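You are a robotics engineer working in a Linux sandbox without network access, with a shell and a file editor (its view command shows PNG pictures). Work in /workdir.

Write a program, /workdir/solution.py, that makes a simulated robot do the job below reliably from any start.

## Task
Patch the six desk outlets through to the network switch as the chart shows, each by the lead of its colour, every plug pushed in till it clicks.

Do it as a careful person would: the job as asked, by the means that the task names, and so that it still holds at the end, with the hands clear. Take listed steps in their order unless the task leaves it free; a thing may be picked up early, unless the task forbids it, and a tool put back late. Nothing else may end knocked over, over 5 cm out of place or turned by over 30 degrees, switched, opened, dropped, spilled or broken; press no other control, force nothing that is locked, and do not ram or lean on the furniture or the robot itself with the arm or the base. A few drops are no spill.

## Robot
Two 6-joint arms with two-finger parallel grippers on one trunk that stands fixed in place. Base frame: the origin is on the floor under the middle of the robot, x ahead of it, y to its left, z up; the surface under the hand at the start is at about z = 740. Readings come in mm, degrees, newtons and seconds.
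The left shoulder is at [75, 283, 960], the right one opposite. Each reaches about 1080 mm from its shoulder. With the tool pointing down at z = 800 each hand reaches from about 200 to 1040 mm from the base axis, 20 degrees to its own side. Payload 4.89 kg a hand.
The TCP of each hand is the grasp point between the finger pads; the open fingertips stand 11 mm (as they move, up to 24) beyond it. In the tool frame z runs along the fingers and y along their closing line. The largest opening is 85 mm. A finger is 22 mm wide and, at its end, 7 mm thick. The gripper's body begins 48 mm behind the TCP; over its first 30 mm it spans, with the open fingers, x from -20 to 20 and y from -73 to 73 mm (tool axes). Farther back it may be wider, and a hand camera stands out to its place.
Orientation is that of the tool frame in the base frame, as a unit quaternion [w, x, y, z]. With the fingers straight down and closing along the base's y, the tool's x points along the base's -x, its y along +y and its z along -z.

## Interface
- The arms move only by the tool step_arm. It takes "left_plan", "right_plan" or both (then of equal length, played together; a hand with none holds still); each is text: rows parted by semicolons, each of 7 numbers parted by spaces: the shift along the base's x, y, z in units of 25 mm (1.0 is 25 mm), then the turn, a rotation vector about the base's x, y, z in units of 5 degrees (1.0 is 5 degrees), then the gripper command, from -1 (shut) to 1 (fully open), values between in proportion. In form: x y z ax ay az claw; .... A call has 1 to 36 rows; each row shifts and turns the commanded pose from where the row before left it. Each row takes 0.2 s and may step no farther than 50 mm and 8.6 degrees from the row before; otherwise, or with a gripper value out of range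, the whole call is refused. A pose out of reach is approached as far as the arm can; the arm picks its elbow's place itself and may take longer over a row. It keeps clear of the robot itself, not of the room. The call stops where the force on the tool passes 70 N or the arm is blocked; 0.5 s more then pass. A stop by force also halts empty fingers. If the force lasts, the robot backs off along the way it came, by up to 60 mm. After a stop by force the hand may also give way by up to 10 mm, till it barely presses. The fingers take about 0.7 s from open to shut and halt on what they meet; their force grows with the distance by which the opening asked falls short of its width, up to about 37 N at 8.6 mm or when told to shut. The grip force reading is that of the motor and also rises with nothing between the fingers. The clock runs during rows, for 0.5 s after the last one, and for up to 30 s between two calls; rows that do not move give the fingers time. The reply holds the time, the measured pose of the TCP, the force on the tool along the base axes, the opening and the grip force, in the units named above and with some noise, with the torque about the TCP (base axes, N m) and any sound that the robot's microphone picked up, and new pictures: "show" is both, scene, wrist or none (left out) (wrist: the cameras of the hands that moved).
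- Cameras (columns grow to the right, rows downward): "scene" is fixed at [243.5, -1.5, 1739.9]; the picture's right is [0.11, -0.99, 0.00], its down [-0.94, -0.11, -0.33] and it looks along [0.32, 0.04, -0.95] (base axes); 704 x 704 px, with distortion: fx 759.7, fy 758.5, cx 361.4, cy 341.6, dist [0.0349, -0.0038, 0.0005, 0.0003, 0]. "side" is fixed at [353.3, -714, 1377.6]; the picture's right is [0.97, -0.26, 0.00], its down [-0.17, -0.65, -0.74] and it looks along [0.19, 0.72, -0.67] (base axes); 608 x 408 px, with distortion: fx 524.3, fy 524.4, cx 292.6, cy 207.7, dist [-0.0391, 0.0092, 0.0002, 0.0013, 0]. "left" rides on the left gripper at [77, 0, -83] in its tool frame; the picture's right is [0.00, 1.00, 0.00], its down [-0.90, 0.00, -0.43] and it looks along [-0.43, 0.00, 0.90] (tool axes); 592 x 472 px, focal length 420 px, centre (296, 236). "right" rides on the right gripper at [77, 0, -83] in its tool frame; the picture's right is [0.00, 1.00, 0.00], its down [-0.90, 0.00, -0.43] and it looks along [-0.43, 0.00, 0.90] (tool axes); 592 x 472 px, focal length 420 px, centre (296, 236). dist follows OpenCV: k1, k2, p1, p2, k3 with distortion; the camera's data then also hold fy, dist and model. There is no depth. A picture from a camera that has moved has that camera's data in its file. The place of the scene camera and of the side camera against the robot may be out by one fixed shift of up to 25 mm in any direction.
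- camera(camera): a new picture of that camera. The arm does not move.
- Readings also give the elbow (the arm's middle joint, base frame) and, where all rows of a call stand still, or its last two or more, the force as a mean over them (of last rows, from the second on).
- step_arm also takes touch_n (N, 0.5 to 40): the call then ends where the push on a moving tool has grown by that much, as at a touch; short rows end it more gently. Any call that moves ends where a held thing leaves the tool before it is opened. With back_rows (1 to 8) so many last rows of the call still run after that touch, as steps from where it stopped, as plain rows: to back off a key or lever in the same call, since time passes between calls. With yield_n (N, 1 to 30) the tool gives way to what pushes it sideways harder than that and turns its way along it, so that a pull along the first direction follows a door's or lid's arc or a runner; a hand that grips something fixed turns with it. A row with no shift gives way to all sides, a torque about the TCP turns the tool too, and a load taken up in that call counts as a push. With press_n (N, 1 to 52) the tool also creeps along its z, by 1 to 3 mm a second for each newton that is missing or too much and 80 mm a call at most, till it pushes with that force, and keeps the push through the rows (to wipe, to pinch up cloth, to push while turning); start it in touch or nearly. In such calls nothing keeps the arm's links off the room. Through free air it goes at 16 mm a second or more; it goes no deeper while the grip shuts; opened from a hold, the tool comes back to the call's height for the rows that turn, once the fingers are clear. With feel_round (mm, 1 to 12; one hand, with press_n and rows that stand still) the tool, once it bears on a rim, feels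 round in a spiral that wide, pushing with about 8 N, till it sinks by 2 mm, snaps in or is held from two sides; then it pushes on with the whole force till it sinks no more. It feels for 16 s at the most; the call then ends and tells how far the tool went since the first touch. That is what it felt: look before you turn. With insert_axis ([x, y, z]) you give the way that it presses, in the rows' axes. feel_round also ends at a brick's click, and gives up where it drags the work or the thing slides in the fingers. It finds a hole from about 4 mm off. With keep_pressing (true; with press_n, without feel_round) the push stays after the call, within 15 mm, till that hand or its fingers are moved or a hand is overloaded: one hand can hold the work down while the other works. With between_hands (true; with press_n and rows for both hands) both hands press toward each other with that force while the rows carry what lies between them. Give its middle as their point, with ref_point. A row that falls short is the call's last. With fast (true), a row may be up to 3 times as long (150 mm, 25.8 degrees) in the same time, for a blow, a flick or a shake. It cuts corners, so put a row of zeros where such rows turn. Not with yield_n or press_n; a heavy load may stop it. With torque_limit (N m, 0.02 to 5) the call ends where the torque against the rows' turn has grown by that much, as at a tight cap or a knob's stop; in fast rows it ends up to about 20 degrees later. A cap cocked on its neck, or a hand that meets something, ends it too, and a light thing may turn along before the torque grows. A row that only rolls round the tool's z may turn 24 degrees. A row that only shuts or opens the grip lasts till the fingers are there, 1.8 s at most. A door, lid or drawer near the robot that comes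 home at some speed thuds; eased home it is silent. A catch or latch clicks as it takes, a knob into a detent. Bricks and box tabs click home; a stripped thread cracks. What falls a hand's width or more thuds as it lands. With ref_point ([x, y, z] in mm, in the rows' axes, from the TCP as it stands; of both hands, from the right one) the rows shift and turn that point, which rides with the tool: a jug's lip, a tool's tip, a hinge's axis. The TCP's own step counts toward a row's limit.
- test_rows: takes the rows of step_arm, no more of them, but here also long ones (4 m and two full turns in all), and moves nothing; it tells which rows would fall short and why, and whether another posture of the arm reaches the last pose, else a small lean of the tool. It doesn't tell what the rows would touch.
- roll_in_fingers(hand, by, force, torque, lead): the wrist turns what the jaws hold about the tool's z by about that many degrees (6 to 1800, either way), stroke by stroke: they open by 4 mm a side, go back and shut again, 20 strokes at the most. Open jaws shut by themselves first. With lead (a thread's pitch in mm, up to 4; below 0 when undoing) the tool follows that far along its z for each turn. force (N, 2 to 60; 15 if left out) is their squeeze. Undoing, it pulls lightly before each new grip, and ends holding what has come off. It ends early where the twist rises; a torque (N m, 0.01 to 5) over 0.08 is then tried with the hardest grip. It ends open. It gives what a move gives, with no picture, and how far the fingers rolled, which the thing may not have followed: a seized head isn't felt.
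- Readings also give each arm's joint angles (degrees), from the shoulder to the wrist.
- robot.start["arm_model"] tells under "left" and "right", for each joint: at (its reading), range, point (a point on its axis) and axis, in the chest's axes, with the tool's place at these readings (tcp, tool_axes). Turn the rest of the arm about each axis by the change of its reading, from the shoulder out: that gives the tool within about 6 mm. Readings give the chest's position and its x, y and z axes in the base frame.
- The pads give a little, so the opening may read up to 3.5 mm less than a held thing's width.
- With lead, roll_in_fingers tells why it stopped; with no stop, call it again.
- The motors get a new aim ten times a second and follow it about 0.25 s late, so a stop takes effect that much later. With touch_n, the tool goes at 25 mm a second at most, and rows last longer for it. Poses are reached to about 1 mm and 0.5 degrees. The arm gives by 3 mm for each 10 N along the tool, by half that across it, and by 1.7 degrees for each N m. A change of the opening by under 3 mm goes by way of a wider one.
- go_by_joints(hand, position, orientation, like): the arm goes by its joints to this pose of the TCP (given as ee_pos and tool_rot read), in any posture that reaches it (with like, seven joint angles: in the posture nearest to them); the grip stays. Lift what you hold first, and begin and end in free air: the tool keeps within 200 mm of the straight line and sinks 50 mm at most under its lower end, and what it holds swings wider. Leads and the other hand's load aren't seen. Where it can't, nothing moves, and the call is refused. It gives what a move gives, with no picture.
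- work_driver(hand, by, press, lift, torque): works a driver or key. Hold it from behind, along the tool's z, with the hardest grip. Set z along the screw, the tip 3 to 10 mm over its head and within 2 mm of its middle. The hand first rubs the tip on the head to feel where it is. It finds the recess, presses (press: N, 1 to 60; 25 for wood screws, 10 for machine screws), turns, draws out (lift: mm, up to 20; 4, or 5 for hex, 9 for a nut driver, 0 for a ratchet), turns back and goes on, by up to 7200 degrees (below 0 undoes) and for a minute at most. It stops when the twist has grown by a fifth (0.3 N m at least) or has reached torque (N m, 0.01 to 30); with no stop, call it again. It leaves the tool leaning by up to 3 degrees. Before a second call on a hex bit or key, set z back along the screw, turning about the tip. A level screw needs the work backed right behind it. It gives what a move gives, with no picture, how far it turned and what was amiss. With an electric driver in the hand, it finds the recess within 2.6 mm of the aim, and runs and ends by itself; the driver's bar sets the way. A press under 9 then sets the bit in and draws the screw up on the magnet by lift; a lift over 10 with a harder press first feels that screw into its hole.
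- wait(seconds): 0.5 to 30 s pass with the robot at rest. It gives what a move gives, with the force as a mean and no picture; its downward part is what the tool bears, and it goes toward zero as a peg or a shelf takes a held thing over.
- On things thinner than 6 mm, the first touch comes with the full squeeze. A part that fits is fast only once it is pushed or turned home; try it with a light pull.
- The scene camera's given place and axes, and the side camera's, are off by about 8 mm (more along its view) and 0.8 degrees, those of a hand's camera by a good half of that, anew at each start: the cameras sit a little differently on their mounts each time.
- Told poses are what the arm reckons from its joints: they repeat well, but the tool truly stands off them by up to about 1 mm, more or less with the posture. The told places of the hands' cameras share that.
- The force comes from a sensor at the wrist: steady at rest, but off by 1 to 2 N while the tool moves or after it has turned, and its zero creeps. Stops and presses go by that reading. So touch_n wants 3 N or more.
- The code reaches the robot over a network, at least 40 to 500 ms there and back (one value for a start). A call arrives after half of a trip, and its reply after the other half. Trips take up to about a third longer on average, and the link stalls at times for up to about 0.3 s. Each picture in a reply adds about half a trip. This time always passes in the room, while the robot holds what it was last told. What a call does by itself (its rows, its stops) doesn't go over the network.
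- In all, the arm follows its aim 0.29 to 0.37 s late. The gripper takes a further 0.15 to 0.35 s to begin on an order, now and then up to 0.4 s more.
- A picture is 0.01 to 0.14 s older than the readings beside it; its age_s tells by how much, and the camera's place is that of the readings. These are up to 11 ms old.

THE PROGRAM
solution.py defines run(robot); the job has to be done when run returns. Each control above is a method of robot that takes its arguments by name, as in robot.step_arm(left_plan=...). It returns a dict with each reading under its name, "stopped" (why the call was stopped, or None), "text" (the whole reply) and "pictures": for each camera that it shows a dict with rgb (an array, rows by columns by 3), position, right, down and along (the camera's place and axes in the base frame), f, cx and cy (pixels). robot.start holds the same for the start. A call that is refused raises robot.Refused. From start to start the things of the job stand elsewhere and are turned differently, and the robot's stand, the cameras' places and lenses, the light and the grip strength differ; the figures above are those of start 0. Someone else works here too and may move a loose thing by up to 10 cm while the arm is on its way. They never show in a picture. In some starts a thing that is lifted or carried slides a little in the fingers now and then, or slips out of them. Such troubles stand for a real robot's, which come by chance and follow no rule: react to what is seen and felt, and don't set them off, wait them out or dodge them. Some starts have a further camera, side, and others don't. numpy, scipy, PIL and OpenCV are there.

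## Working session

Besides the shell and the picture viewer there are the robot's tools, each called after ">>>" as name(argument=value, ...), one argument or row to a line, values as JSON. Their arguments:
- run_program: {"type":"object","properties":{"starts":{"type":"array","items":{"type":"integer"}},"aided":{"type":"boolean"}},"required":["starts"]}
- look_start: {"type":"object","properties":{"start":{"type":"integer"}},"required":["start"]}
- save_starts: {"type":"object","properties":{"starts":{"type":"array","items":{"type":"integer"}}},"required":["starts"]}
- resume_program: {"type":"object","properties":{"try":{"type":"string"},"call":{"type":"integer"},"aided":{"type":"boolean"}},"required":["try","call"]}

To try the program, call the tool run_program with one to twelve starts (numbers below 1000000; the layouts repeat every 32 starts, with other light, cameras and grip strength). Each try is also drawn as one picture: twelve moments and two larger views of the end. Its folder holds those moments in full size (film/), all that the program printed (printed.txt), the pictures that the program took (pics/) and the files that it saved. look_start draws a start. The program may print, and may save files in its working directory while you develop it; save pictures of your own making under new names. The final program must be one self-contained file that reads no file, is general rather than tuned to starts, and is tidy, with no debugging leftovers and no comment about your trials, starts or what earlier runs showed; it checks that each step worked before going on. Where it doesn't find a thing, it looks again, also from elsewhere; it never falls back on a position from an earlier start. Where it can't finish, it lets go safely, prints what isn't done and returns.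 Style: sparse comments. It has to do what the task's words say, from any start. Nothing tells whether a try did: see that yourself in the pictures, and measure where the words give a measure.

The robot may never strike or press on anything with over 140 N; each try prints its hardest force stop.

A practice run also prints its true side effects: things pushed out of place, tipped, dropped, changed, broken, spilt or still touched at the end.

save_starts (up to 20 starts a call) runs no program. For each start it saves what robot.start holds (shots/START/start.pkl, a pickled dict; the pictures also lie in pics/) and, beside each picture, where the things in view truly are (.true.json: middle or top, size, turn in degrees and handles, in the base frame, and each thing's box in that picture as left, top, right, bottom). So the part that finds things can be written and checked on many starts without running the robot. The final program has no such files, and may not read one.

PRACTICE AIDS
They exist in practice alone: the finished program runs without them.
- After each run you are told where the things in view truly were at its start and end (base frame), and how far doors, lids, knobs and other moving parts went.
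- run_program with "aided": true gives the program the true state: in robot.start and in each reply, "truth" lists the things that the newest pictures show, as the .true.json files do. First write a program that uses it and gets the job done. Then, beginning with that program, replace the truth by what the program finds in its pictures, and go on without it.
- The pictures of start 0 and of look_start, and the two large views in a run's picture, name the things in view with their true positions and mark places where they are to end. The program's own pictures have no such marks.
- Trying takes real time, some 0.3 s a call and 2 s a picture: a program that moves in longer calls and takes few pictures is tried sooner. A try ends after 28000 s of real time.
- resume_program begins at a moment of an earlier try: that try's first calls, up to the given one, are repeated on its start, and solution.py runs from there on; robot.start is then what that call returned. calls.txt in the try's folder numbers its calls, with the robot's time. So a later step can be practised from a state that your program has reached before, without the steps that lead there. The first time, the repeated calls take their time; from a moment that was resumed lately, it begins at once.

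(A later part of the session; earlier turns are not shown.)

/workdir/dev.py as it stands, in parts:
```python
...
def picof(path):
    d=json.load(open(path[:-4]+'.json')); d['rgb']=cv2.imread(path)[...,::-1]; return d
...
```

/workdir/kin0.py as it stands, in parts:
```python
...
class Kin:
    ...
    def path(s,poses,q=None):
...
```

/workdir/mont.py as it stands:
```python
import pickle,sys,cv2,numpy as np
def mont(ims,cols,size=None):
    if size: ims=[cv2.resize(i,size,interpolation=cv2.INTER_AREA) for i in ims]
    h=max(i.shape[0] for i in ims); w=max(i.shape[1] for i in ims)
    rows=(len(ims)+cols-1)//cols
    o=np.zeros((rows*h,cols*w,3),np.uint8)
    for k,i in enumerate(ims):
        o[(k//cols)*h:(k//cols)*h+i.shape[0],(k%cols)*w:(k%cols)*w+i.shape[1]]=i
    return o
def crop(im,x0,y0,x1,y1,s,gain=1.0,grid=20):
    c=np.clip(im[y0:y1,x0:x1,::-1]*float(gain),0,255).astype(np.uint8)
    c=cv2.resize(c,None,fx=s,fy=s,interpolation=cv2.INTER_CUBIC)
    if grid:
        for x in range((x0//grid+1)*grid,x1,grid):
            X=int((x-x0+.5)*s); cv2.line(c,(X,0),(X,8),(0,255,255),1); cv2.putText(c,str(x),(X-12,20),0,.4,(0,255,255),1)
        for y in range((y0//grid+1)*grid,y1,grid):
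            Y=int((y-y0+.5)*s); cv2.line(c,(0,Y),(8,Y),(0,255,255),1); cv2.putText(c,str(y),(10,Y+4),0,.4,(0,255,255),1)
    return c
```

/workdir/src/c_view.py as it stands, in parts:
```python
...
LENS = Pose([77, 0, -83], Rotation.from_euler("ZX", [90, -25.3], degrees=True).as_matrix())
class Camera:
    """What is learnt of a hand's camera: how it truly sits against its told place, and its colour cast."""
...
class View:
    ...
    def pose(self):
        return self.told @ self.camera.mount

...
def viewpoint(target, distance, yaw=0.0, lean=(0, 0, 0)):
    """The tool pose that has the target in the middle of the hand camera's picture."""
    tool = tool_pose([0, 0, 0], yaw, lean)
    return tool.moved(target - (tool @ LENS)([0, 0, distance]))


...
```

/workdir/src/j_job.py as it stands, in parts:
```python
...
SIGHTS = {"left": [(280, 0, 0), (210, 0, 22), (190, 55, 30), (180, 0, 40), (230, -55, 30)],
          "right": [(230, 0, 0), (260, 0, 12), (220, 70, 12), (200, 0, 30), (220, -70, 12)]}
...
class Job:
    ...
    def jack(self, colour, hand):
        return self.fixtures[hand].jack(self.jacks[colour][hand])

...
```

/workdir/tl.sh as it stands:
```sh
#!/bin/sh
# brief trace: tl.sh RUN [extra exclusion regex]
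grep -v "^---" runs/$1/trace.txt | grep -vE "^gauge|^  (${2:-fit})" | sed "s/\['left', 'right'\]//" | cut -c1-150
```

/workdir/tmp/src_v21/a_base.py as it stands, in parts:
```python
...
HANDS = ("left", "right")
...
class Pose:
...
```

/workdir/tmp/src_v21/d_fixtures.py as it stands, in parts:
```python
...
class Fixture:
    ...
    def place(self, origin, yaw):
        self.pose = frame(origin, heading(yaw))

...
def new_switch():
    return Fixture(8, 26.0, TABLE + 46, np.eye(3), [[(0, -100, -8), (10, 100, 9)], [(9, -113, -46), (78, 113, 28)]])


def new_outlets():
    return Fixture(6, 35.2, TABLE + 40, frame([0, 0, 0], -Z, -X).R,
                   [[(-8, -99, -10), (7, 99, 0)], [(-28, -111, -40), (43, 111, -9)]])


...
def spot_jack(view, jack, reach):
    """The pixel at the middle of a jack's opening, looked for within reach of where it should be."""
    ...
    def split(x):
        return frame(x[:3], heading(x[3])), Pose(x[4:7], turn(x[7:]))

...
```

>>> run_program(
  starts=[54,55,56,57,58,59,60,61,62,63,71,78],
)

```text
start 54: the program ran to its end; ended at 804 s after 446 calls; force stops 0; side effects: none; picture: runs/027_start54/film.png
truly, at the start (base frame, mm): patch lead middle [726.0, -133.0, 743.0]; patch plug middle [690.0, 124.0, 745.0], turned 175.0 degrees; patch plug middle [755.0, -391.0, 745.0], turned 2.0 degrees; patch lead middle [536.0, -52.0, 744.0]; patch plug middle [541.0, 213.0, 745.0], turned -174.0 degrees; patch plug middle [552.0, -313.0, 745.0], turned 14.0 degrees; patch lead middle [795.0, -126.0, 743.0]; patch plug middle [795.0, 139.0, 745.0], turned -180.0 degrees; patch plug middle [796.0, -391.0, 745.0], turned 0.0 degrees; patch lead middle [668.0, -95.0, 743.0]; patch plug middle [652.0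, 169.0, 745.0], turned -177.0 degrees; patch plug middle [684.0, -360.0, 745.0], turned 3.0 degrees; patch lead middle [711.0, -73.0, 744.0]; patch plug middle [714.0, 191.0, 745.0], turned -178.0 degrees; patch plug middle [714.0, -337.0, 745.0], turned 5.0 degrees; patch lead middle [550.0, -153.0, 743.0]
truly, at the end (base frame, mm): patch lead middle [734.0, -8.0, 786.0]; patch plug middle [833.0, -147.0, 787.0], turned -90.0 degrees; patch plug middle [797.0, 114.0, 787.0], turned 88.0 degrees; patch lead middle [754.0, -2.0, 795.0]; patch plug middle [797.0, 166.0, 787.0], turned 91.0 degrees; patch plug middle [833.0, -183.0, 787.0], turned -89.0 degrees; patch lead middle [731.0, -88.0, 788.0]; patch plug middle [833.0, -217.0, 787.0], turned -89.0 degrees; patch plug middle [796.0, 35.0, 787.0], turned 96.0 degrees; patch lead middle [751.0, -81.0, 805.0]; patch plug middle [833.0, -253.0, 787.0], turned -89.0 degrees; patch plug middle [797.0, 89.0, 787.0], turned 86.0 degrees; patch lead middle [736.0, -151.0, 792.0]; patch plug middle [797.0, -16.0, 787.0], turned 91.0 degrees; patch plug middle [834.0, -288.0, 787.0], turned -92.0 degrees; patch lead middle [765.0, -132.0, 815.0]
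Not done: the red lead is not plugged into its outlet.
END t=804 {'snap': 12, 'pop': 0} {'red': {'right'}}

start 55: the program ran to its end; ended at 627 s after 356 calls; force stops 0; side effects: none; picture: runs/027_start55/film.png
truly, at the start (base frame, mm): patch lead middle [783.0, -138.0, 745.0]; patch plug middle [895.0, -135.0, 748.0], turned 5.0 degrees; patch plug middle [717.0, -358.0, 747.0], turned -7.0 degrees; patch lead middle [552.0, 20.0, 743.0]; patch plug middle [551.0, 285.0, 745.0], turned -180.0 degrees; patch plug middle [553.0, -245.0, 745.0], turned 0.0 degrees; patch lead middle [768.0, -3.0, 743.0]; patch plug middle [777.0, 261.0, 745.0], turned 179.0 degrees; patch plug middle [760.0, -268.0, 745.0], turned -2.0 degrees; patch lead middle [658.0, -23.0, 743.0]; patch plug middle [670.0, 241.0, 745.0], turned 177.0 degrees; patch plug middle [646.0, -288.0, 745.0], turned -3.0 degrees; patch lead middle [714.0, 27.0, 743.0]; patch plug middle [718.0, 292.0, 745.0], turned -179.0 degrees; patch plug middle [678.0, -234.0, 745.0], turned -14.0 degrees; patch lead middle [521.0, -98.0, 743.0]
truly, at the end (base frame, mm): patch lead middle [729.0, 39.0, 789.0]; patch plug middle [833.0, -97.0, 787.0], turned -90.0 degrees; patch plug middle [797.0, 165.0, 787.0], turned 87.0 degrees; patch lead middle [756.0, 43.0, 800.0]; patch plug middle [832.0, -132.0, 788.0], turned -91.0 degrees; patch plug middle [797.0, 216.0, 787.0], turned 91.0 degrees; patch lead middle [730.0, -38.0, 789.0]; patch plug middle [833.0, -167.0, 787.0], turned -90.0 degrees; patch plug middle [797.0, 85.0, 787.0], turned 94.0 degrees; patch lead middle [745.0, -30.0, 800.0]; patch plug middle [797.0, 139.0, 787.0], turned 87.0 degrees; patch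 plug middle [833.0, -202.0, 787.0], turned -89.0 degrees; patch lead middle [731.0, -102.0, 793.0]; patch plug middle [797.0, 34.0, 787.0], turned 90.0 degrees; patch plug middle [833.0, -237.0, 787.0], turned -89.0 degrees; patch lead middle [761.0, -83.0, 815.0]
All six leads are patched, and every plug has clicked in.
END t=627 {'snap': 12, 'pop': 0} {}

start 56: the program ran to its end; ended at 598 s after 351 calls; force stops 0; side effects: none; picture: runs/027_start56/film.png
truly, at the start (base frame, mm): patch lead middle [589.0, -35.0, 745.0]; patch plug middle [561.0, 226.0, 750.0], turned -166.0 degrees; patch plug middle [582.0, -298.0, 745.0], turned -1.0 degrees; patch lead middle [456.0, 25.0, 743.0]; patch plug middle [466.0, 290.0, 745.0], turned 178.0 degrees; patch plug middle [447.0, -240.0, 745.0], turned -2.0 degrees; patch lead middle [657.0, -44.0, 743.0]; patch plug middle [660.0, 221.0, 745.0], turned -179.0 degrees; patch plug middle [645.0, -309.0, 745.0], turned -4.0 degrees; patch lead middle [529.0, 42.0, 743.0]; patch plug middle [600.0, 292.0, 745.0], turned 159.0 degrees; patch plug middle [550.0, -210.0, 745.0], turned 22.0 degrees; patch lead middle [697.0, 6.0, 743.0]; patch plug middle [715.0, 271.0, 745.0], turned 175.0 degrees; patch plug middle [694.0, -258.0, 745.0], turned 2.0 degrees; patch lead middle [624.0, -95.0, 744.0]
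truly, at the end (base frame, mm): patch lead middle [632.0, 42.0, 787.0]; patch plug middle [697.0, 165.0, 787.0], turned 87.0 degrees; patch plug middle [734.0, -97.0, 787.0], turned -89.0 degrees; patch lead middle [663.0, 48.0, 795.0]; patch plug middle [697.0, 216.0, 787.0], turned 91.0 degrees; patch plug middle [733.0, -132.0, 787.0], turned -90.0 degrees; patch lead middle [637.0, -39.0, 789.0]; patch plug middle [734.0, -167.0, 787.0], turned -90.0 degrees; patch plug middle [697.0, 85.0, 787.0], turned 95.0 degrees; patch lead middle [650.0, -27.0, 801.0]; patch plug middle [697.0, 139.0, 787.0], turned 86.0 degrees; patch plug middle [734.0, -202.0, 787.0], turned -89.0 degrees; patch lead middle [633.0, -94.0, 790.0]; patch plug middle [733.0, -237.0, 787.0], turned -90.0 degrees; patch plug middle [697.0, 34.0, 787.0], turned 90.0 degrees; patch lead middle [662.0, -75.0, 812.0]
All six leads are patched, and every plug has clicked in.
END t=598 {'snap': 12, 'pop': 0} {}

start 57: the program ran to its end; ended at 776 s after 343 calls; force stops 0; side effects: none; picture: runs/027_start57/film.png
truly, at the start (base frame, mm): patch lead middle [680.0, -131.0, 761.0]; patch plug middle [775.0, -249.0, 780.0], turned -168.0 degrees; patch plug middle [588.0, -275.0, 747.0], turned -35.0 degrees; patch lead middle [479.0, -26.0, 743.0]; patch plug middle [457.0, 238.0, 745.0], turned -175.0 degrees; patch plug middle [501.0, -290.0, 745.0], turned 5.0 degrees; patch lead middle [744.0, -21.0, 743.0]; patch plug middle [738.0, 244.0, 745.0], turned -179.0 degrees; patch plug middle [751.0, -286.0, 745.0], turned 1.0 degrees; patch lead middle [609.0, 8.0, 743.0]; patch plug middle [603.0, 273.0, 745.0], turned -176.0 degrees; patch plug middle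 [609.0, -257.0, 745.0], turned 0.0 degrees; patch lead middle [685.0, 6.0, 743.0]; patch plug middle [671.0, 271.0, 745.0], turned -177.0 degrees; patch plug middle [697.0, -258.0, 745.0], turned 3.0 degrees; patch lead middle [536.0, 30.0, 743.0]
truly, at the end (base frame, mm): patch lead middle [682.0, 88.0, 789.0]; patch plug middle [747.0, 215.0, 787.0], turned 88.0 degrees; patch plug middle [783.0, -47.0, 787.0], turned -90.0 degrees; patch lead middle [712.0, 98.0, 795.0]; patch plug middle [747.0, 266.0, 787.0], turned 90.0 degrees; patch plug middle [783.0, -82.0, 787.0], turned -90.0 degrees; patch lead middle [684.0, 9.0, 789.0]; patch plug middle [783.0, -117.0, 787.0], turned -89.0 degrees; patch plug middle [747.0, 135.0, 787.0], turned 94.0 degrees; patch lead middle [698.0, 19.0, 801.0]; patch plug middle [783.0, -152.0, 787.0], turned -91.0 degrees; patch plug middle [747.0, 189.0, 787.0], turned 87.0 degrees; patch lead middle [681.0, -46.0, 790.0]; patch plug middle [783.0, -187.0, 787.0], turned -90.0 degrees; patch plug middle [747.0, 84.0, 787.0], turned 90.0 degrees; patch lead middle [712.0, -32.0, 812.0]
All six leads are patched, and every plug has clicked in.
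END t=776 {'snap': 12, 'pop': 0} {}

start 58: the program ran to its end; ended at 1171 s after 583 calls; force stops 2, the hardest at 70 N; side effects: none; picture: runs/027_start58/film.png
truly, at the start (base frame, mm): patch lead middle [582.0, -140.0, 743.0]; patch plug middle [622.0, 122.0, 745.0], turned 171.0 degrees; patch plug middle [539.0, -400.0, 745.0], turned -3.0 degrees; patch lead middle [520.0, -111.0, 743.0]; patch plug middle [534.0, 154.0, 745.0], turned 176.0 degrees; patch plug middle [503.0, -374.0, 745.0], turned -3.0 degrees; patch lead middle [736.0, -106.0, 744.0]; patch plug middle [719.0, 156.0, 745.0], turned -167.0 degrees; patch plug middle [727.0, -370.0, 745.0], turned -1.0 degrees; patch lead middle [614.0, -81.0, 745.0]; patch plug middle [596.0, 181.0, 746.0], turned -173.0 degrees; patch plug middle [611.0, -345.0, 745.0], turned 2.0 degrees; patch lead middle [751.0, -16.0, 747.0]; patch plug middle [758.0, 247.0, 745.0], turned -177.0 degrees; patch plug middle [760.0, -276.0, 777.0], turned 10.0 degrees; patch lead middle [560.0, -144.0, 746.0]
truly, at the end (base frame, mm): patch lead middle [694.0, -13.0, 790.0]; patch plug middle [783.0, -147.0, 787.0], turned -90.0 degrees; patch plug middle [747.0, 115.0, 787.0], turned 88.0 degrees; patch lead middle [711.0, -8.0, 803.0]; patch plug middle [783.0, -182.0, 787.0], turned -90.0 degrees; patch plug middle [747.0, 166.0, 787.0], turned 91.0 degrees; patch lead middle [674.0, -86.0, 791.0]; patch plug middle [747.0, 36.0, 787.0], turned 90.0 degrees; patch plug middle [784.0, -217.0, 787.0], turned -90.0 degrees; patch lead middle [697.0, -88.0, 771.0]; patch plug middle [784.0, -253.0, 787.0], turned -89.0 degrees; patch plug middle [747.0, 89.0, 787.0], turned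 88.0 degrees; patch lead middle [687.0, -147.0, 778.0]; patch plug middle [783.0, -287.0, 787.0], turned -90.0 degrees; patch plug middle [747.0, -16.0, 787.0], turned 90.0 degrees; patch lead middle [708.0, -124.0, 797.0]
All six leads are patched, and every plug has clicked in.
END t=1171 {'snap': 12, 'pop': 0} {}

start 59: the program ran to its end; ended at 558 s after 330 calls; force stops 0; side effects: none; picture: runs/027_start59/film.png
truly, at the start (base frame, mm): patch lead middle [581.0, -38.0, 743.0]; patch plug middle [581.0, 227.0, 745.0], turned -180.0 degrees; patch plug middle [581.0, -303.0, 745.0], turned 0.0 degrees; patch lead middle [459.0, -13.0, 744.0]; patch plug middle [481.0, 252.0, 745.0], turned 177.0 degrees; patch plug middle [452.0, -276.0, 745.0], turned 4.0 degrees; patch lead middle [651.0, -7.0, 744.0]; patch plug middle [645.0, 257.0, 745.0], turned 179.0 degrees; patch plug middle [661.0, -272.0, 745.0], turned 2.0 degrees; patch lead middle [557.0, -92.0, 743.0]; patch plug middle [559.0, 173.0, 745.0], turned 180.0 degrees; patch plug middle [556.0, -357.0, 745.0], turned 0.0 degrees; patch lead middle [655.0, 31.0, 743.0]; patch plug middle [683.0, 294.0, 745.0], turned 177.0 degrees; patch plug middle [624.0, -232.0, 745.0], turned -7.0 degrees; patch lead middle [472.0, -78.0, 743.0]
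truly, at the end (base frame, mm): patch lead middle [639.0, 41.0, 785.0]; patch plug middle [697.0, 164.0, 787.0], turned 88.0 degrees; patch plug middle [734.0, -97.0, 787.0], turned -90.0 degrees; patch lead middle [654.0, 49.0, 794.0]; patch plug middle [697.0, 216.0, 787.0], turned 91.0 degrees; patch plug middle [734.0, -132.0, 787.0], turned -90.0 degrees; patch lead middle [632.0, -33.0, 785.0]; patch plug middle [697.0, 85.0, 787.0], turned 95.0 degrees; patch plug middle [734.0, -167.0, 787.0], turned -92.0 degrees; patch lead middle [655.0, -30.0, 800.0]; patch plug middle [734.0, -202.0, 787.0], turned -89.0 degrees; patch plug middle [697.0, 139.0, 787.0], turned 86.0 degrees; patch lead middle [636.0, -95.0, 786.0]; patch plug middle [734.0, -237.0, 787.0], turned -90.0 degrees; patch plug middle [697.0, 34.0, 787.0], turned 90.0 degrees; patch lead middle [664.0, -82.0, 810.0]
All six leads are patched, and every plug has clicked in.
END t=558 {'snap': 12, 'pop': 0} {}

start 60: the program ran to its end; ended at 725 s after 380 calls; force stops 0; side effects: none; picture: runs/027_start60/film.png
truly, at the start (base frame, mm): patch lead middle [678.0, 44.0, 745.0]; patch plug middle [697.0, 305.0, 745.0], turned -175.0 degrees; patch plug middle [618.0, -212.0, 746.0], turned -22.0 degrees; patch lead middle [399.0, -82.0, 743.0]; patch plug middle [414.0, 183.0, 745.0], turned 177.0 degrees; patch plug middle [386.0, -346.0, 745.0], turned -3.0 degrees; patch lead middle [682.0, -97.0, 744.0]; patch plug middle [656.0, 167.0, 746.0], turned -174.0 degrees; patch plug middle [713.0, -360.0, 745.0], turned 6.0 degrees; patch lead middle [558.0, -65.0, 745.0]; patch plug middle [551.0, 200.0, 745.0], turned 178.0 degrees; patch plug middle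 [571.0, -330.0, 745.0], turned 2.0 degrees; patch lead middle [660.0, -42.0, 746.0]; patch plug middle [672.0, 217.0, 747.0], turned -171.0 degrees; patch plug middle [666.0, -301.0, 745.0], turned 8.0 degrees; patch lead middle [560.0, -30.0, 743.0]
truly, at the end (base frame, mm): patch lead middle [638.0, 42.0, 785.0]; patch plug middle [733.0, -97.0, 787.0], turned -90.0 degrees; patch plug middle [697.0, 165.0, 787.0], turned 86.0 degrees; patch lead middle [655.0, 49.0, 794.0]; patch plug middle [697.0, 216.0, 787.0], turned 91.0 degrees; patch plug middle [733.0, -132.0, 787.0], turned -90.0 degrees; patch lead middle [640.0, -43.0, 790.0]; patch plug middle [734.0, -167.0, 787.0], turned -89.0 degrees; patch plug middle [697.0, 85.0, 787.0], turned 93.0 degrees; patch lead middle [654.0, -32.0, 802.0]; patch plug middle [734.0, -202.0, 787.0], turned -90.0 degrees; patch plug middle [697.0, 139.0, 787.0], turned 87.0 degrees; patch lead middle [637.0, -93.0, 786.0]; patch plug middle [734.0, -238.0, 787.0], turned -89.0 degrees; patch plug middle [697.0, 34.0, 787.0], turned 90.0 degrees; patch lead middle [662.0, -75.0, 811.0]
All six leads are patched, and every plug has clicked in.
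END t=725 {'snap': 12, 'pop': 0} {}

start 61: the program ran to its end; ended at 708 s after 354 calls; force stops 0; side effects: none; picture: runs/027_start61/film.png
truly, at the start (base frame, mm): patch lead middle [681.0, 62.0, 743.0]; patch plug middle [681.0, 327.0, 745.0], turned -180.0 degrees; patch plug middle [681.0, -203.0, 745.0], turned 0.0 degrees; patch lead middle [504.0, 14.0, 743.0]; patch plug middle [536.0, 277.0, 745.0], turned 173.0 degrees; patch plug middle [473.0, -249.0, 745.0], turned -7.0 degrees; patch lead middle [762.0, 16.0, 744.0]; patch plug middle [776.0, 279.0, 745.0], turned -176.0 degrees; patch plug middle [721.0, -244.0, 745.0], turned -8.0 degrees; patch lead middle [648.0, 58.0, 743.0]; patch plug middle [648.0, 323.0, 745.0], turned 180.0 degrees; patch plug middle [648.0, -207.0, 745.0], turned 0.0 degrees; patch lead middle [757.0, 19.0, 743.0]; patch plug middle [720.0, 281.0, 745.0], turned -177.0 degrees; patch plug middle [792.0, -243.0, 745.0], turned 7.0 degrees; patch lead middle [555.0, 32.0, 743.0]
truly, at the end (base frame, mm): patch lead middle [733.0, 137.0, 789.0]; patch plug middle [797.0, 264.0, 787.0], turned 89.0 degrees; patch plug middle [833.0, 3.0, 787.0], turned -90.0 degrees; patch lead middle [763.0, 147.0, 796.0]; patch plug middle [797.0, 316.0, 787.0], turned 90.0 degrees; patch plug middle [833.0, -32.0, 787.0], turned -89.0 degrees; patch lead middle [733.0, 58.0, 789.0]; patch plug middle [833.0, -68.0, 787.0], turned -89.0 degrees; patch plug middle [797.0, 186.0, 787.0], turned 92.0 degrees; patch lead middle [747.0, 67.0, 801.0]; patch plug middle [833.0, -102.0, 787.0], turned -90.0 degrees; patch plug middle [797.0, 238.0, 787.0], turned 88.0 degrees; patch lead middle [731.0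, 4.0, 792.0]; patch plug middle [833.0, -138.0, 787.0], turned -90.0 degrees; patch plug middle [797.0, 134.0, 787.0], turned 91.0 degrees; patch lead middle [762.0, 25.0, 813.0]
All six leads are patched, and every plug has clicked in.
END t=707 {'snap': 12, 'pop': 0} {}

start 62: the program ran to its end; ended at 690 s after 395 calls; force stops 0; side effects: none; picture: runs/027_start62/film.png
truly, at the start (base frame, mm): patch lead middle [591.0, 72.0, 743.0]; patch plug middle [603.0, 336.0, 745.0], turned 177.0 degrees; patch plug middle [579.0, -193.0, 745.0], turned -3.0 degrees; patch lead middle [483.0, 25.0, 745.0]; patch plug middle [478.0, 288.0, 745.0], turned -169.0 degrees; patch plug middle [469.0, -237.0, 746.0], turned 4.0 degrees; patch lead middle [667.0, -16.0, 745.0]; patch plug middle [653.0, 246.0, 745.0], turned -169.0 degrees; patch plug middle [650.0, -280.0, 745.0], turned -6.0 degrees; patch lead middle [538.0, 72.0, 743.0]; patch plug middle [539.0, 337.0, 745.0], turned 180.0 degrees; patch plug middle [538.0, -193.0, 745.0], turned 0.0 degrees; patch lead middle [680.0, 45.0, 744.0]; patch plug middle [683.0, 309.0, 745.0], turned -178.0 degrees; patch plug middle [673.0, -220.0, 745.0], turned -1.0 degrees; patch lead middle [479.0, -36.0, 744.0]
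truly, at the end (base frame, mm): patch lead middle [640.0, 88.0, 792.0]; patch plug middle [697.0, 214.0, 787.0], turned 88.0 degrees; patch plug middle [733.0, -47.0, 787.0], turned -91.0 degrees; patch lead middle [668.0, 98.0, 795.0]; patch plug middle [697.0, 266.0, 788.0], turned 90.0 degrees; patch plug middle [734.0, -82.0, 787.0], turned -90.0 degrees; patch lead middle [628.0, 9.0, 789.0]; patch plug middle [733.0, -117.0, 787.0], turned -90.0 degrees; patch plug middle [697.0, 135.0, 787.0], turned 93.0 degrees; patch lead middle [657.0, 19.0, 804.0]; patch plug middle [734.0, -153.0, 787.0], turned -91.0 degrees; patch plug middle [697.0, 188.0, 787.0], turned 88.0 degrees; patch lead middle [632.0, -46.0, 791.0]; patch plug middle [734.0, -187.0, 787.0], turned -90.0 degrees; patch plug middle [697.0, 84.0, 787.0], turned 90.0 degrees; patch lead middle [663.0, -25.0, 816.0]
All six leads are patched, and every plug has clicked in.
END t=690 {'snap': 12, 'pop': 0} {}

start 63: the program ran to its end; ended at 649 s after 396 calls; force stops 0; side effects: none; picture: runs/027_start63/film.png
truly, at the start (base frame, mm): patch lead middle [588.0, -103.0, 743.0]; patch plug middle [545.0, 158.0, 745.0], turned -170.0 degrees; patch plug middle [634.0, -362.0, 745.0], turned 13.0 degrees; patch lead middle [522.0, -36.0, 744.0]; patch plug middle [480.0, 226.0, 745.0], turned -171.0 degrees; patch plug middle [607.0, -281.0, 750.0], turned 34.0 degrees; patch lead middle [761.0, -59.0, 744.0]; patch plug middle [746.0, 205.0, 745.0], turned -177.0 degrees; patch plug middle [769.0, -324.0, 745.0], turned 0.0 degrees; patch lead middle [598.0, -97.0, 744.0]; patch plug middle [642.0, 164.0, 745.0], turned 172.0 degrees; patch plug middle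 [558.0, -359.0, 745.0], turned -6.0 degrees; patch lead middle [753.0, -1.0, 743.0]; patch plug middle [800.0, 259.0, 745.0], turned 173.0 degrees; patch plug middle [711.0, -262.0, 745.0], turned -9.0 degrees; patch lead middle [623.0, -4.0, 744.0]
truly, at the end (base frame, mm): patch lead middle [750.0, 41.0, 788.0]; patch plug middle [834.0, -97.0, 787.0], turned -90.0 degrees; patch plug middle [797.0, 165.0, 787.0], turned 88.0 degrees; patch lead middle [752.0, 50.0, 793.0]; patch plug middle [797.0, 216.0, 787.0], turned 90.0 degrees; patch plug middle [833.0, -132.0, 787.0], turned -90.0 degrees; patch lead middle [738.0, -39.0, 789.0]; patch plug middle [834.0, -167.0, 787.0], turned -90.0 degrees; patch plug middle [797.0, 85.0, 787.0], turned 94.0 degrees; patch lead middle [753.0, -31.0, 801.0]; patch plug middle [834.0, -202.0, 787.0], turned -89.0 degrees; patch plug middle [797.0, 139.0, 787.0], turned 86.0 degrees; patch lead middle [736.0, -95.0, 788.0]; patch plug middle [834.0, -237.0, 787.0], turned -91.0 degrees; patch plug middle [797.0, 34.0, 787.0], turned 90.0 degrees; patch lead middle [765.0, -75.0, 809.0]
All six leads are patched, and every plug has clicked in.
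END t=649 {'snap': 12, 'pop': 0} {}

start 71: the program ran to its end; ended at 615 s after 354 calls; force stops 0; side effects: none; picture: runs/027_start71/film.png
truly, at the start (base frame, mm): patch lead middle [610.0, 26.0, 744.0]; patch plug middle [631.0, 289.0, 745.0], turned 175.0 degrees; patch plug middle [554.0, -229.0, 746.0], turned -25.0 degrees; patch lead middle [423.0, -20.0, 743.0]; patch plug middle [480.0, 239.0, 745.0], turned 175.0 degrees; patch plug middle [373.0, -280.0, 745.0], turned -12.0 degrees; patch lead middle [670.0, -21.0, 743.0]; patch plug middle [683.0, 244.0, 745.0], turned 177.0 degrees; patch plug middle [658.0, -286.0, 745.0], turned -3.0 degrees; patch lead middle [592.0, -75.0, 743.0]; patch plug middle [596.0, 190.0, 745.0], turned 179.0 degrees; patch plug middle [589.0, -340.0, 745.0], turned -3.0 degrees; patch lead middle [619.0, -29.0, 745.0]; patch plug middle [558.0, 223.0, 746.0], turned -154.0 degrees; patch plug middle [626.0, -293.0, 745.0], turned -1.0 degrees; patch lead middle [443.0, -80.0, 744.0]
truly, at the end (base frame, mm): patch lead middle [635.0, 39.0, 789.0]; patch plug middle [733.0, -97.0, 787.0], turned -90.0 degrees; patch plug middle [697.0, 165.0, 787.0], turned 88.0 degrees; patch lead middle [655.0, 42.0, 802.0]; patch plug middle [733.0, -132.0, 787.0], turned -90.0 degrees; patch plug middle [697.0, 216.0, 787.0], turned 90.0 degrees; patch lead middle [635.0, -43.0, 788.0]; patch plug middle [734.0, -167.0, 787.0], turned -90.0 degrees; patch plug middle [697.0, 85.0, 787.0], turned 94.0 degrees; patch lead middle [657.0, -31.0, 808.0]; patch plug middle [734.0, -202.0, 787.0], turned -90.0 degrees; patch plug middle [697.0, 139.0, 787.0], turned 86.0 degrees; patch lead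 middle [632.0, -95.0, 791.0]; patch plug middle [734.0, -237.0, 787.0], turned -90.0 degrees; patch plug middle [697.0, 34.0, 787.0], turned 90.0 degrees; patch lead middle [663.0, -82.0, 812.0]
All six leads are patched, and every plug has clicked in.
END t=615 {'snap': 12, 'pop': 0} {}

start 78: the program ran to its end; ended at 891 s after 445 calls; force stops 0; side effects: none; picture: runs/027_start78/film.png
truly, at the start (base frame, mm): patch lead middle [686.0, -85.0, 743.0]; patch plug middle [709.0, 179.0, 745.0], turned 180.0 degrees; patch plug middle [643.0, -345.0, 745.0], turned -9.0 degrees; patch lead middle [494.0, -91.0, 743.0]; patch plug middle [465.0, 173.0, 745.0], turned -174.0 degrees; patch plug middle [524.0, -354.0, 745.0], turned 6.0 degrees; patch lead middle [708.0, -4.0, 747.0]; patch plug middle [728.0, 258.0, 745.0], turned -175.0 degrees; patch plug middle [643.0, -258.0, 747.0], turned -23.0 degrees; patch lead middle [656.0, -87.0, 745.0]; patch plug middle [607.0, 172.0, 745.0], turned -168.0 degrees; patch plug middle [705.0, -346.0, 746.0], turned 17.0 degrees; patch lead middle [667.0, -14.0, 746.0]; patch plug middle [668.0, 251.0, 745.0], turned -179.0 degrees; patch plug middle [676.0, -278.0, 747.0], turned 8.0 degrees; patch lead middle [569.0, 23.0, 743.0]
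truly, at the end (base frame, mm): patch lead middle [679.0, 35.0, 786.0]; patch plug middle [783.0, -97.0, 787.0], turned -90.0 degrees; patch plug middle [747.0, 164.0, 787.0], turned 89.0 degrees; patch lead middle [710.0, 49.0, 795.0]; patch plug middle [747.0, 216.0, 787.0], turned 90.0 degrees; patch plug middle [783.0, -132.0, 787.0], turned -91.0 degrees; patch lead middle [683.0, -41.0, 788.0]; patch plug middle [783.0, -167.0, 787.0], turned -90.0 degrees; patch plug middle [747.0, 85.0, 787.0], turned 93.0 degrees; patch lead middle [707.0, -32.0, 808.0]; patch plug middle [784.0, -202.0, 787.0], turned -90.0 degrees; patch plug middle [747.0, 139.0, 787.0], turned 87.0 degrees; patch lead middle [681.0, -95.0, 791.0]; patch plug middle [783.0, -238.0, 787.0], turned -91.0 degrees; patch plug middle [747.0, 34.0, 787.0], turned 90.0 degrees; patch lead middle [710.0, -75.0, 810.0]
Not done: the green lead is not plugged into its outlet.
END t=891 {'snap': 12, 'pop': 0} {'green': {'right'}}
```

```bash
cd /workdir; for s in 54 78; do grep -A30 "  jack" runs/027_start$s/trace.txt | grep -v "^---" | grep -vE "jack .* left|\[1\. 1\. 1\.\]" | head -12 | cut -c1-120; done; ./tl.sh 027_start58 "at|shut|fit|jack|seated" | sed 's/; the commanded.*//' | cut -c1-135 | grep -v "click$" | head -90
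```

```text
  jack red right [0.25 0.   0.25]
  jack orange right [1. 1. 0.]
  jack yellow right [0.75 1.   1.  ]
  jack green right [1. 0. 1.]
  jack purple right [1.   1.   0.69]
t=608 red ['right']   r492
t=619 red ['right']   r392
t=639 red ['right']   r348
t=650 red ['right']   r488
t=662 red ['right']   r388
t=681 red ['right']   r348
t=693 red ['right']   r488
  jack red right [0.25 1.   1.  ]
  jack orange right [1.  1.  0.5]
  jack green right [0.25 0.   0.  ]
  jack purple right [1. 1. 0.]
t=707 green ['right']   g520
t=716 green ['right']   g266
t=725 green ['right']   
t=743 green ['right']   g520
t=752 green ['right']   g264
t=760 green ['right']   
t=778 green ['right']   g516
t=787 green ['right']   g266
t=32 orange  buried aside 
  relay left [758. 254. 745.] back 0.0 q 0 z 764.8 27.7 0
t=86 red  buried  
  relay right [ 539. -406.  745.] back 0.0 q 0 z 764.8 27.7 0
t=136 red    
  in hand [ 0.2 -0.   0.2 -1.   0.3] 57
  in hand [ 0.1  0.1  0.2 -1.7 -0.2] 32
t=202 yellow  buried  
  relay left [535. 160. 745.] back 0.0 q 0 z 764.8 27.7 0
t=254 yellow    
  in hand [-0.9  0.1 -0.1  3.4  0.4] 53
  in hand [-0.8  0.1  0.4 -1.2 -0.3] 28
t=320 green  buried  
  relay left [552. 351. 745.] back 0.0 q 2 z 764.8 27.7 0
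  ! call 161 stopped in row 20 (left hand): the force on the tool passed its limit at 70 N (the readings are from after the stop)
t=346 green  buried  
  relay left [552. 352. 745.] back 0.0 q 2 z 764.8 27.7 0
  ! call 174 stopped in row 20 (left hand): the force on the tool passed its limit at 70 N (the readings are from after the stop)
t=373 green  buried  
  relay left [552. 351. 745.] back 0.0 q 2 z 770.0 27.7 0
  ! call 188 stopped in row 3 (left hand): the force on the tool changed by as much as was asked
t=404 green  buried  
  relay left [516. 337. 745.] back 50.0 q 2 z 764.8 25 0
  ! call 203 stopped in row 4 (left hand): the force on the tool changed by as much as was asked
t=432 green  buried  g516
  relay left [474. 314. 745.] back 66.0 q 2 z 764.8 25 0
  ! call 218 stopped in row 5 (left hand): the force on the tool changed by as much as was asked
t=460 green  buried  g510
  relay left [474. 311. 745.] back 66.0 q 2 z 764.8 25 0
t=505 green    
  relay left [496. 193. 747.] back 0.0 q 1 z 766.2 25.0 0
  ! test 256 left hand would fall short: row 26, 27 (row 26: joint 3 at its end (1 is at the shoulder); short by 5.0 mm and 1.0 degrees
  ! test 258 left hand would fall short: row 33, 34, 35, 36 (row 33: joint 3 at its end (1 is at the shoulder); short by 10.0 mm and 0.
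  ! test 263 left hand would fall short: row 2, 4, 6, 8 (row 2: joint 3 at its end (1 is at the shoulder); short by 19.0 mm and 0.0 deg
t=559 green    
  relay left [506. 320. 747.] back 0.0 q 3 z 766.2 25.0 0
  ! test 284 left hand would fall short: row 2 (row 2: the arm would meet the other arm; short by 22.0 mm and 0.0 degrees; another post
t=609 green    
  patch grasp left None False
  relay left [600. 210. 745.] back 0.0 q 0 z 764.8 27.7 0
  ! call 296 stopped in row 7 (left hand): the force on the tool changed by as much as was asked
t=642 blue  buried  
  relay right [ 612. -353.  745.] back 0.0 q 0 z 764.8 20.7 0
t=693 blue    
  in hand [ 0.4 -0.3 -0.3 -2.1 -0.2] 32
  in hand [-0.2  0.1 -0.5 -4.6 -0.8] 17
t=759 orange    
  in hand [-0.1 -0.2  0.5 -1.7  0.5] 50
  in hand [-0.2  0.2  0.  -2.  -0.2] 18
t=825 purple  buried  
  relay left [492. 111. 745.] back 0.0 q 0 z 764.8 27.7 0
t=875 purple    
  in hand [-0.2 -0.1  0.3 -5.8  0.4] 50
  in hand [-0.4  0.4 -0.4 -4.  -0.7] 25
  push right -7.8:4 -7.7:8 -7.7:14 rim
  push right -7.6:3 -7.5:9 -7.5:13 rim
  push right -7.2:3 -7.0:6 -6.2:11 -5.9:14 -4.7:17 -1.9:18 -0.3:19 1.3:21 slid
  push right
  lost right stuck 0.0
  ! call 473 None ['heard: thud']
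t=962 purple ['right']   
  in hand [-1.2  0.1 -0.5 -3.1 -0.7] 25
t=1012 green    
  ! call 509 stopped in row 7 (left hand): the force on the tool changed by as much as was asked
  ! call 511 stopped in row 7 (right hand): the force on the tool changed by as much as was asked
t=1046 green    
  relay right [ 496. -322.  747.] back 0.0 q 0 z 765.6 27.7 0
  ! call 526 stopped in row 7 (right hand): the force on the tool changed by as much as was asked
t=1096 green    
  in hand [-0.2 -0.2 -0.1 -0.5  0.3] 42
  in hand [-0.6  0.2 -0.4 -3.1 -0.6] 52
END t=1171 {'snap': 12, 'pop': 0} {}
```

```bash
cd /workdir && ls runs/027_start58/desk* | tr '\n' ' '; grep -n -A7 "t=320\|t=609\|t=1012\|t=1046" runs/027_start58/trace.txt | grep -E "fit|at |shut|t=" | cut -c1-120; python3 - <<'EOF'
import cv2,numpy as np,glob
from mont import mont
fs=sorted(glob.glob('runs/027_start58/desk*'))
pick=[f for f in fs if any(f.endswith('%d.jpg'%n) for n in range(150,160)) or any(f.endswith('%d.jpg'%n) for n in list(range(286,293))+list(range(498,507)))]
print(pick)
ims=[cv2.imread(f) for f in pick]+[cv2.imread('runs/027_start58/pics/000_scene.png')]
cv2.imwrite('tmp/a.png',mont([cv2.resize(i,(int(i.shape[1]*520/i.shape[0]),520),interpolation=cv2.INTER_AREA) for i in ims],2))
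EOF
```

```text
runs/027_start58/desk015.jpg runs/027_start58/desk036.jpg runs/027_start58/desk057.jpg runs/027_start58/desk095.jpg runs/027_start58/desk116.jpg runs/027_start58/desk155.jpg runs/027_start58/desk168.jpg runs/027_start58/desk181.jpg runs/027_start58/desk196.jpg runs/027_start58/desk211.jpg runs/027_start58/desk226.jpg runs/027_start58/desk247.jpg runs/027_start58/desk268.jpg runs/027_start58/desk289.jpg runs/027_start58/desk304.jpg runs/027_start58/desk325.jpg runs/027_start58/desk363.jpg runs/027_start58/desk401.jpg runs/027_start58/desk422.jpg runs/027_start58/desk475.jpg runs/027_start58/desk502.jpg runs/027_start58/desk519.jpg runs/027_start58/desk541.jpg 49:t=320 green ['left', 'right'] buried  
50-  fit green [552.4 351.3 746.9  21.7  -0.1   4.7] [69, 78, 23, 79]
51-  fit green [538.3 -35.7 746.2 -39.9   2.5  11.8] [73, 41, 17, 43]
53-  ! call 161 stopped in row 20 (left hand): the force on the tool passed its limit at 70 N (the readings are from aft
54-  at [-0.3  0.8 39.6]
56-t=346 green ['left', 'right'] buried  
106:t=609 green ['left', 'right']   
107-  fit green [599.8 209.5 745.1  87.2   3.8  -1.6] [25, 96, 70, 99]
108-  fit green [ 495.4 -320.4  744.3  -88.7    0.6   -0.6] [17, 91, 65, 95]
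112-  at [ 0.3 -0.   7. ]
176:t=1012 green ['left', 'right']   
177-  fit green [607.3 197.9 745.4  66.   -0.8 -11.7] [16, 103, 63, 101]
178-  fit green [ 496.1 -321.4  746.3  -87.4    0.3   13.5] [23, 106, 68, 111]
181-  at [ 0.1 -0.2  3.7] [-0.1 -0.1  2.4]
183:t=1046 green ['left', 'right']   
184-  fit green [607.2 197.9 745.7  66.1  -1.1 -11.6] [16, 103, 63, 101]
185-  fit green [ 496.  -321.6  746.7  -87.5    0.4   13.7] [29, 110, 72, 115]
188-  at [ 0.6 -0.1  2.3]
189-  shut [(13.6, 23.2)]
['runs/027_start58/desk155.jpg', 'runs/027_start58/desk289.jpg', 'runs/027_start58/desk502.jpg']
```

View /workdir/tmp/a.png

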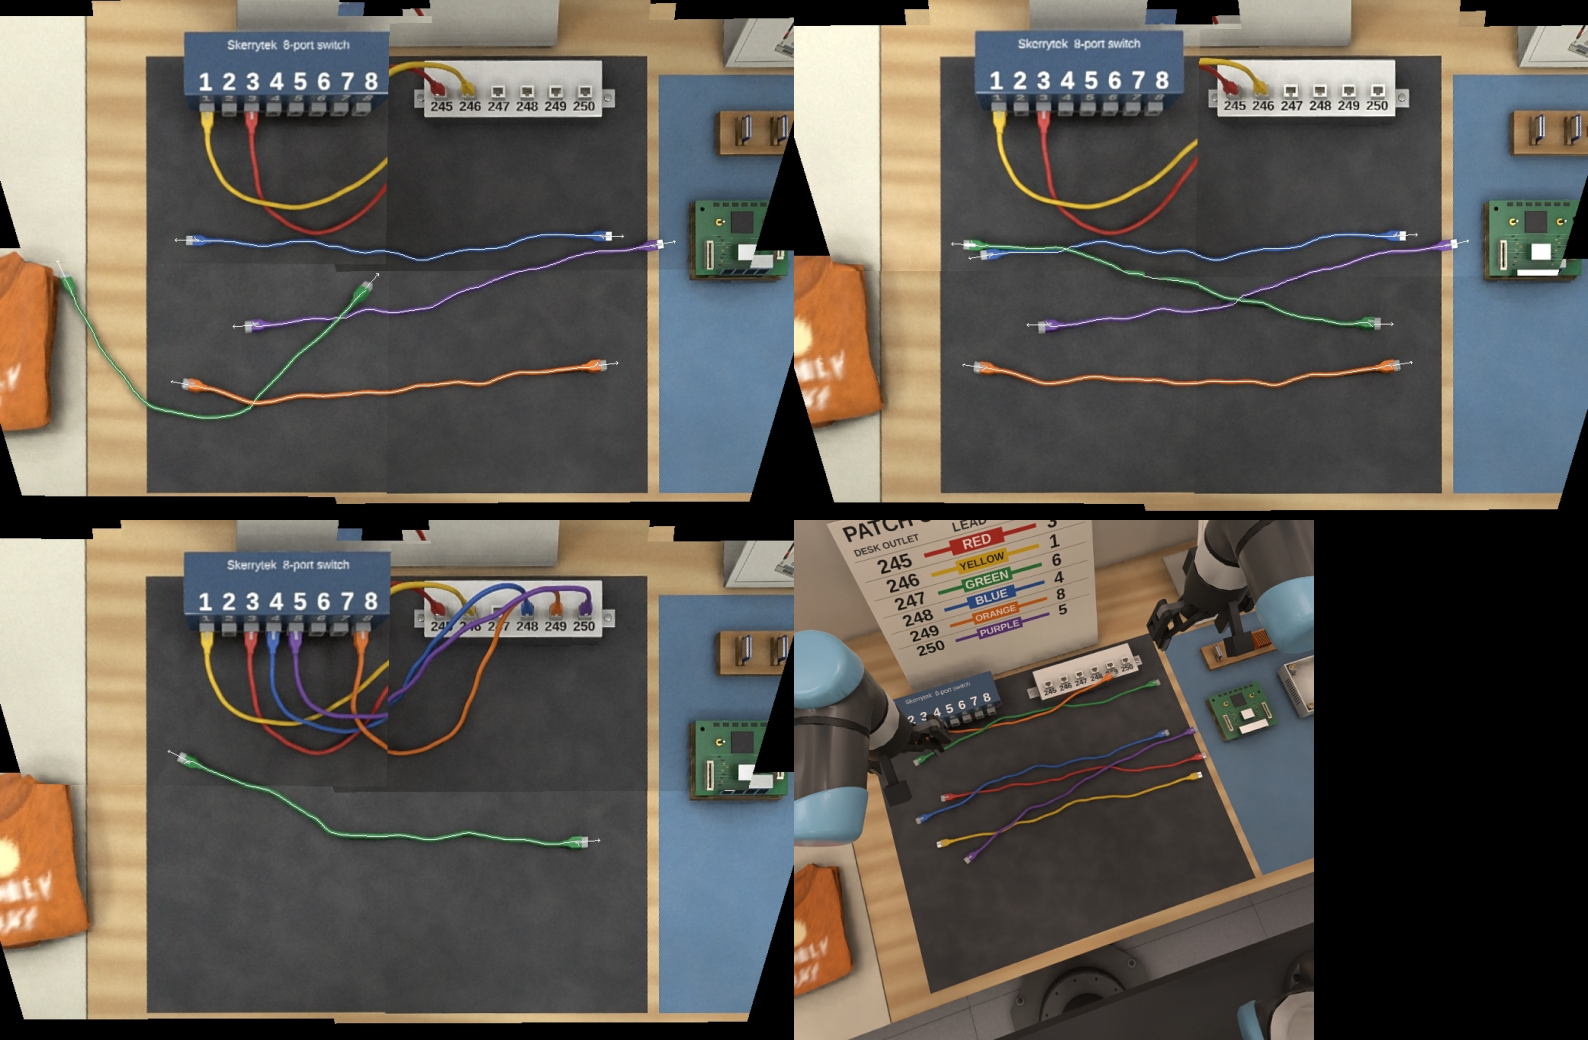

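```bash
cd /workdir && export OMP_NUM_THREADS=1 && cat > tmp/cj.py <<'EOF'
import sys,os; sys.path.insert(0,'/workdir')
from dev import *
def trace(*a): pass
order=["red","yellow","green","blue","orange","purple"]; ports=[3,1,6,4,8,5]
for run in sorted(glob.glob('runs/02[67]_*')):
    if not os.path.exists(run+'/log.pkl'): continue
    L=pickle.load(open(run+'/log.pkl','rb'))
    cams={h:Camera() for h in HANDS}
    for h in HANDS: p,R,c=L['mount'][h]; cams[h].mount=Pose(p,R); cams[h].cast=c
    sw,ou=new_switch(),new_outlets(); sw.place(*L['fix']['left']); ou.place(*L['fix']['right'])
    out=[]
    for h,fx in (('left',sw),('right',ou)):
        files=sorted(glob.glob(f'{run}/pics/*_{h}.png'),key=lambda f:int(os.path.basename(f).split('_')[0]))
        vs=[View(picof(f),cams[h]) for f in files]
        want=[viewpoint(fx.pose.p,SIGHTS[h][k][0]+120,SIGHTS[h][k][1],[0,-SIGHTS[h][k][2],0])@LENS for k in (1,2,4)]
        vs=[min(vs,key=lambda v:np.linalg.norm(v.told.p-w.p)) for w in want]
        out.append(''.join(str(sum(spot_jack(v,fx.jack(i),(2,2)) is not None for v in vs)) for i in range(fx.count)))
    print(run[5:],out)
EOF
python3 tmp/cj.py; python3 - <<'EOF'
import cv2,glob,json,numpy as np,os
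from mont import mont
ims=[]
for run,t in (('027_start54',None),('027_start61',None)):
    for h in ('right','left'):
        fs=sorted(glob.glob(f'/workdir/runs/{run}/pics/*_{h}.png'),key=lambda f:int(os.path.basename(f).split('_')[0]))
        if run.endswith('61'): ims+=[cv2.imread(f)[100:380,120:480] for f in fs[-3:]]
cv2.imwrite('/workdir/tmp/a.png',np.clip(mont(ims,3)*1.2,0,255).astype(np.uint8))
EOF
```

```text
026_start32 ['02000030', '000000']
026_start33 ['02000020', '000000']
026_start37 ['02000030', '000000']
026_start38 ['02000020', '000000']
026_start45 ['02000020', '000000']
026_start47 ['02000020', '000000']
026_start48 ['02000020', '000000']
026_start50 ['02000020', '000000']
026_start51 ['03000030', '000000']
026_start52 ['02000020', '000000']
026_start53 ['02000020', '000000']
027_start54 ['02000020', '000000']
027_start55 ['02000020', '000000']
027_start56 ['02000030', '000000']
027_start57 ['02000020', '000000']
027_start58 ['02000020', '000000']
027_start59 ['02000020', '000000']
027_start60 ['02000020', '000000']
027_start61 ['02000020', '000000']
027_start62 ['02000020', '000000']
027_start63 ['02000020', '000000']
027_start71 ['03000030', '000000']
027_start78 ['03000030', '000000']
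```

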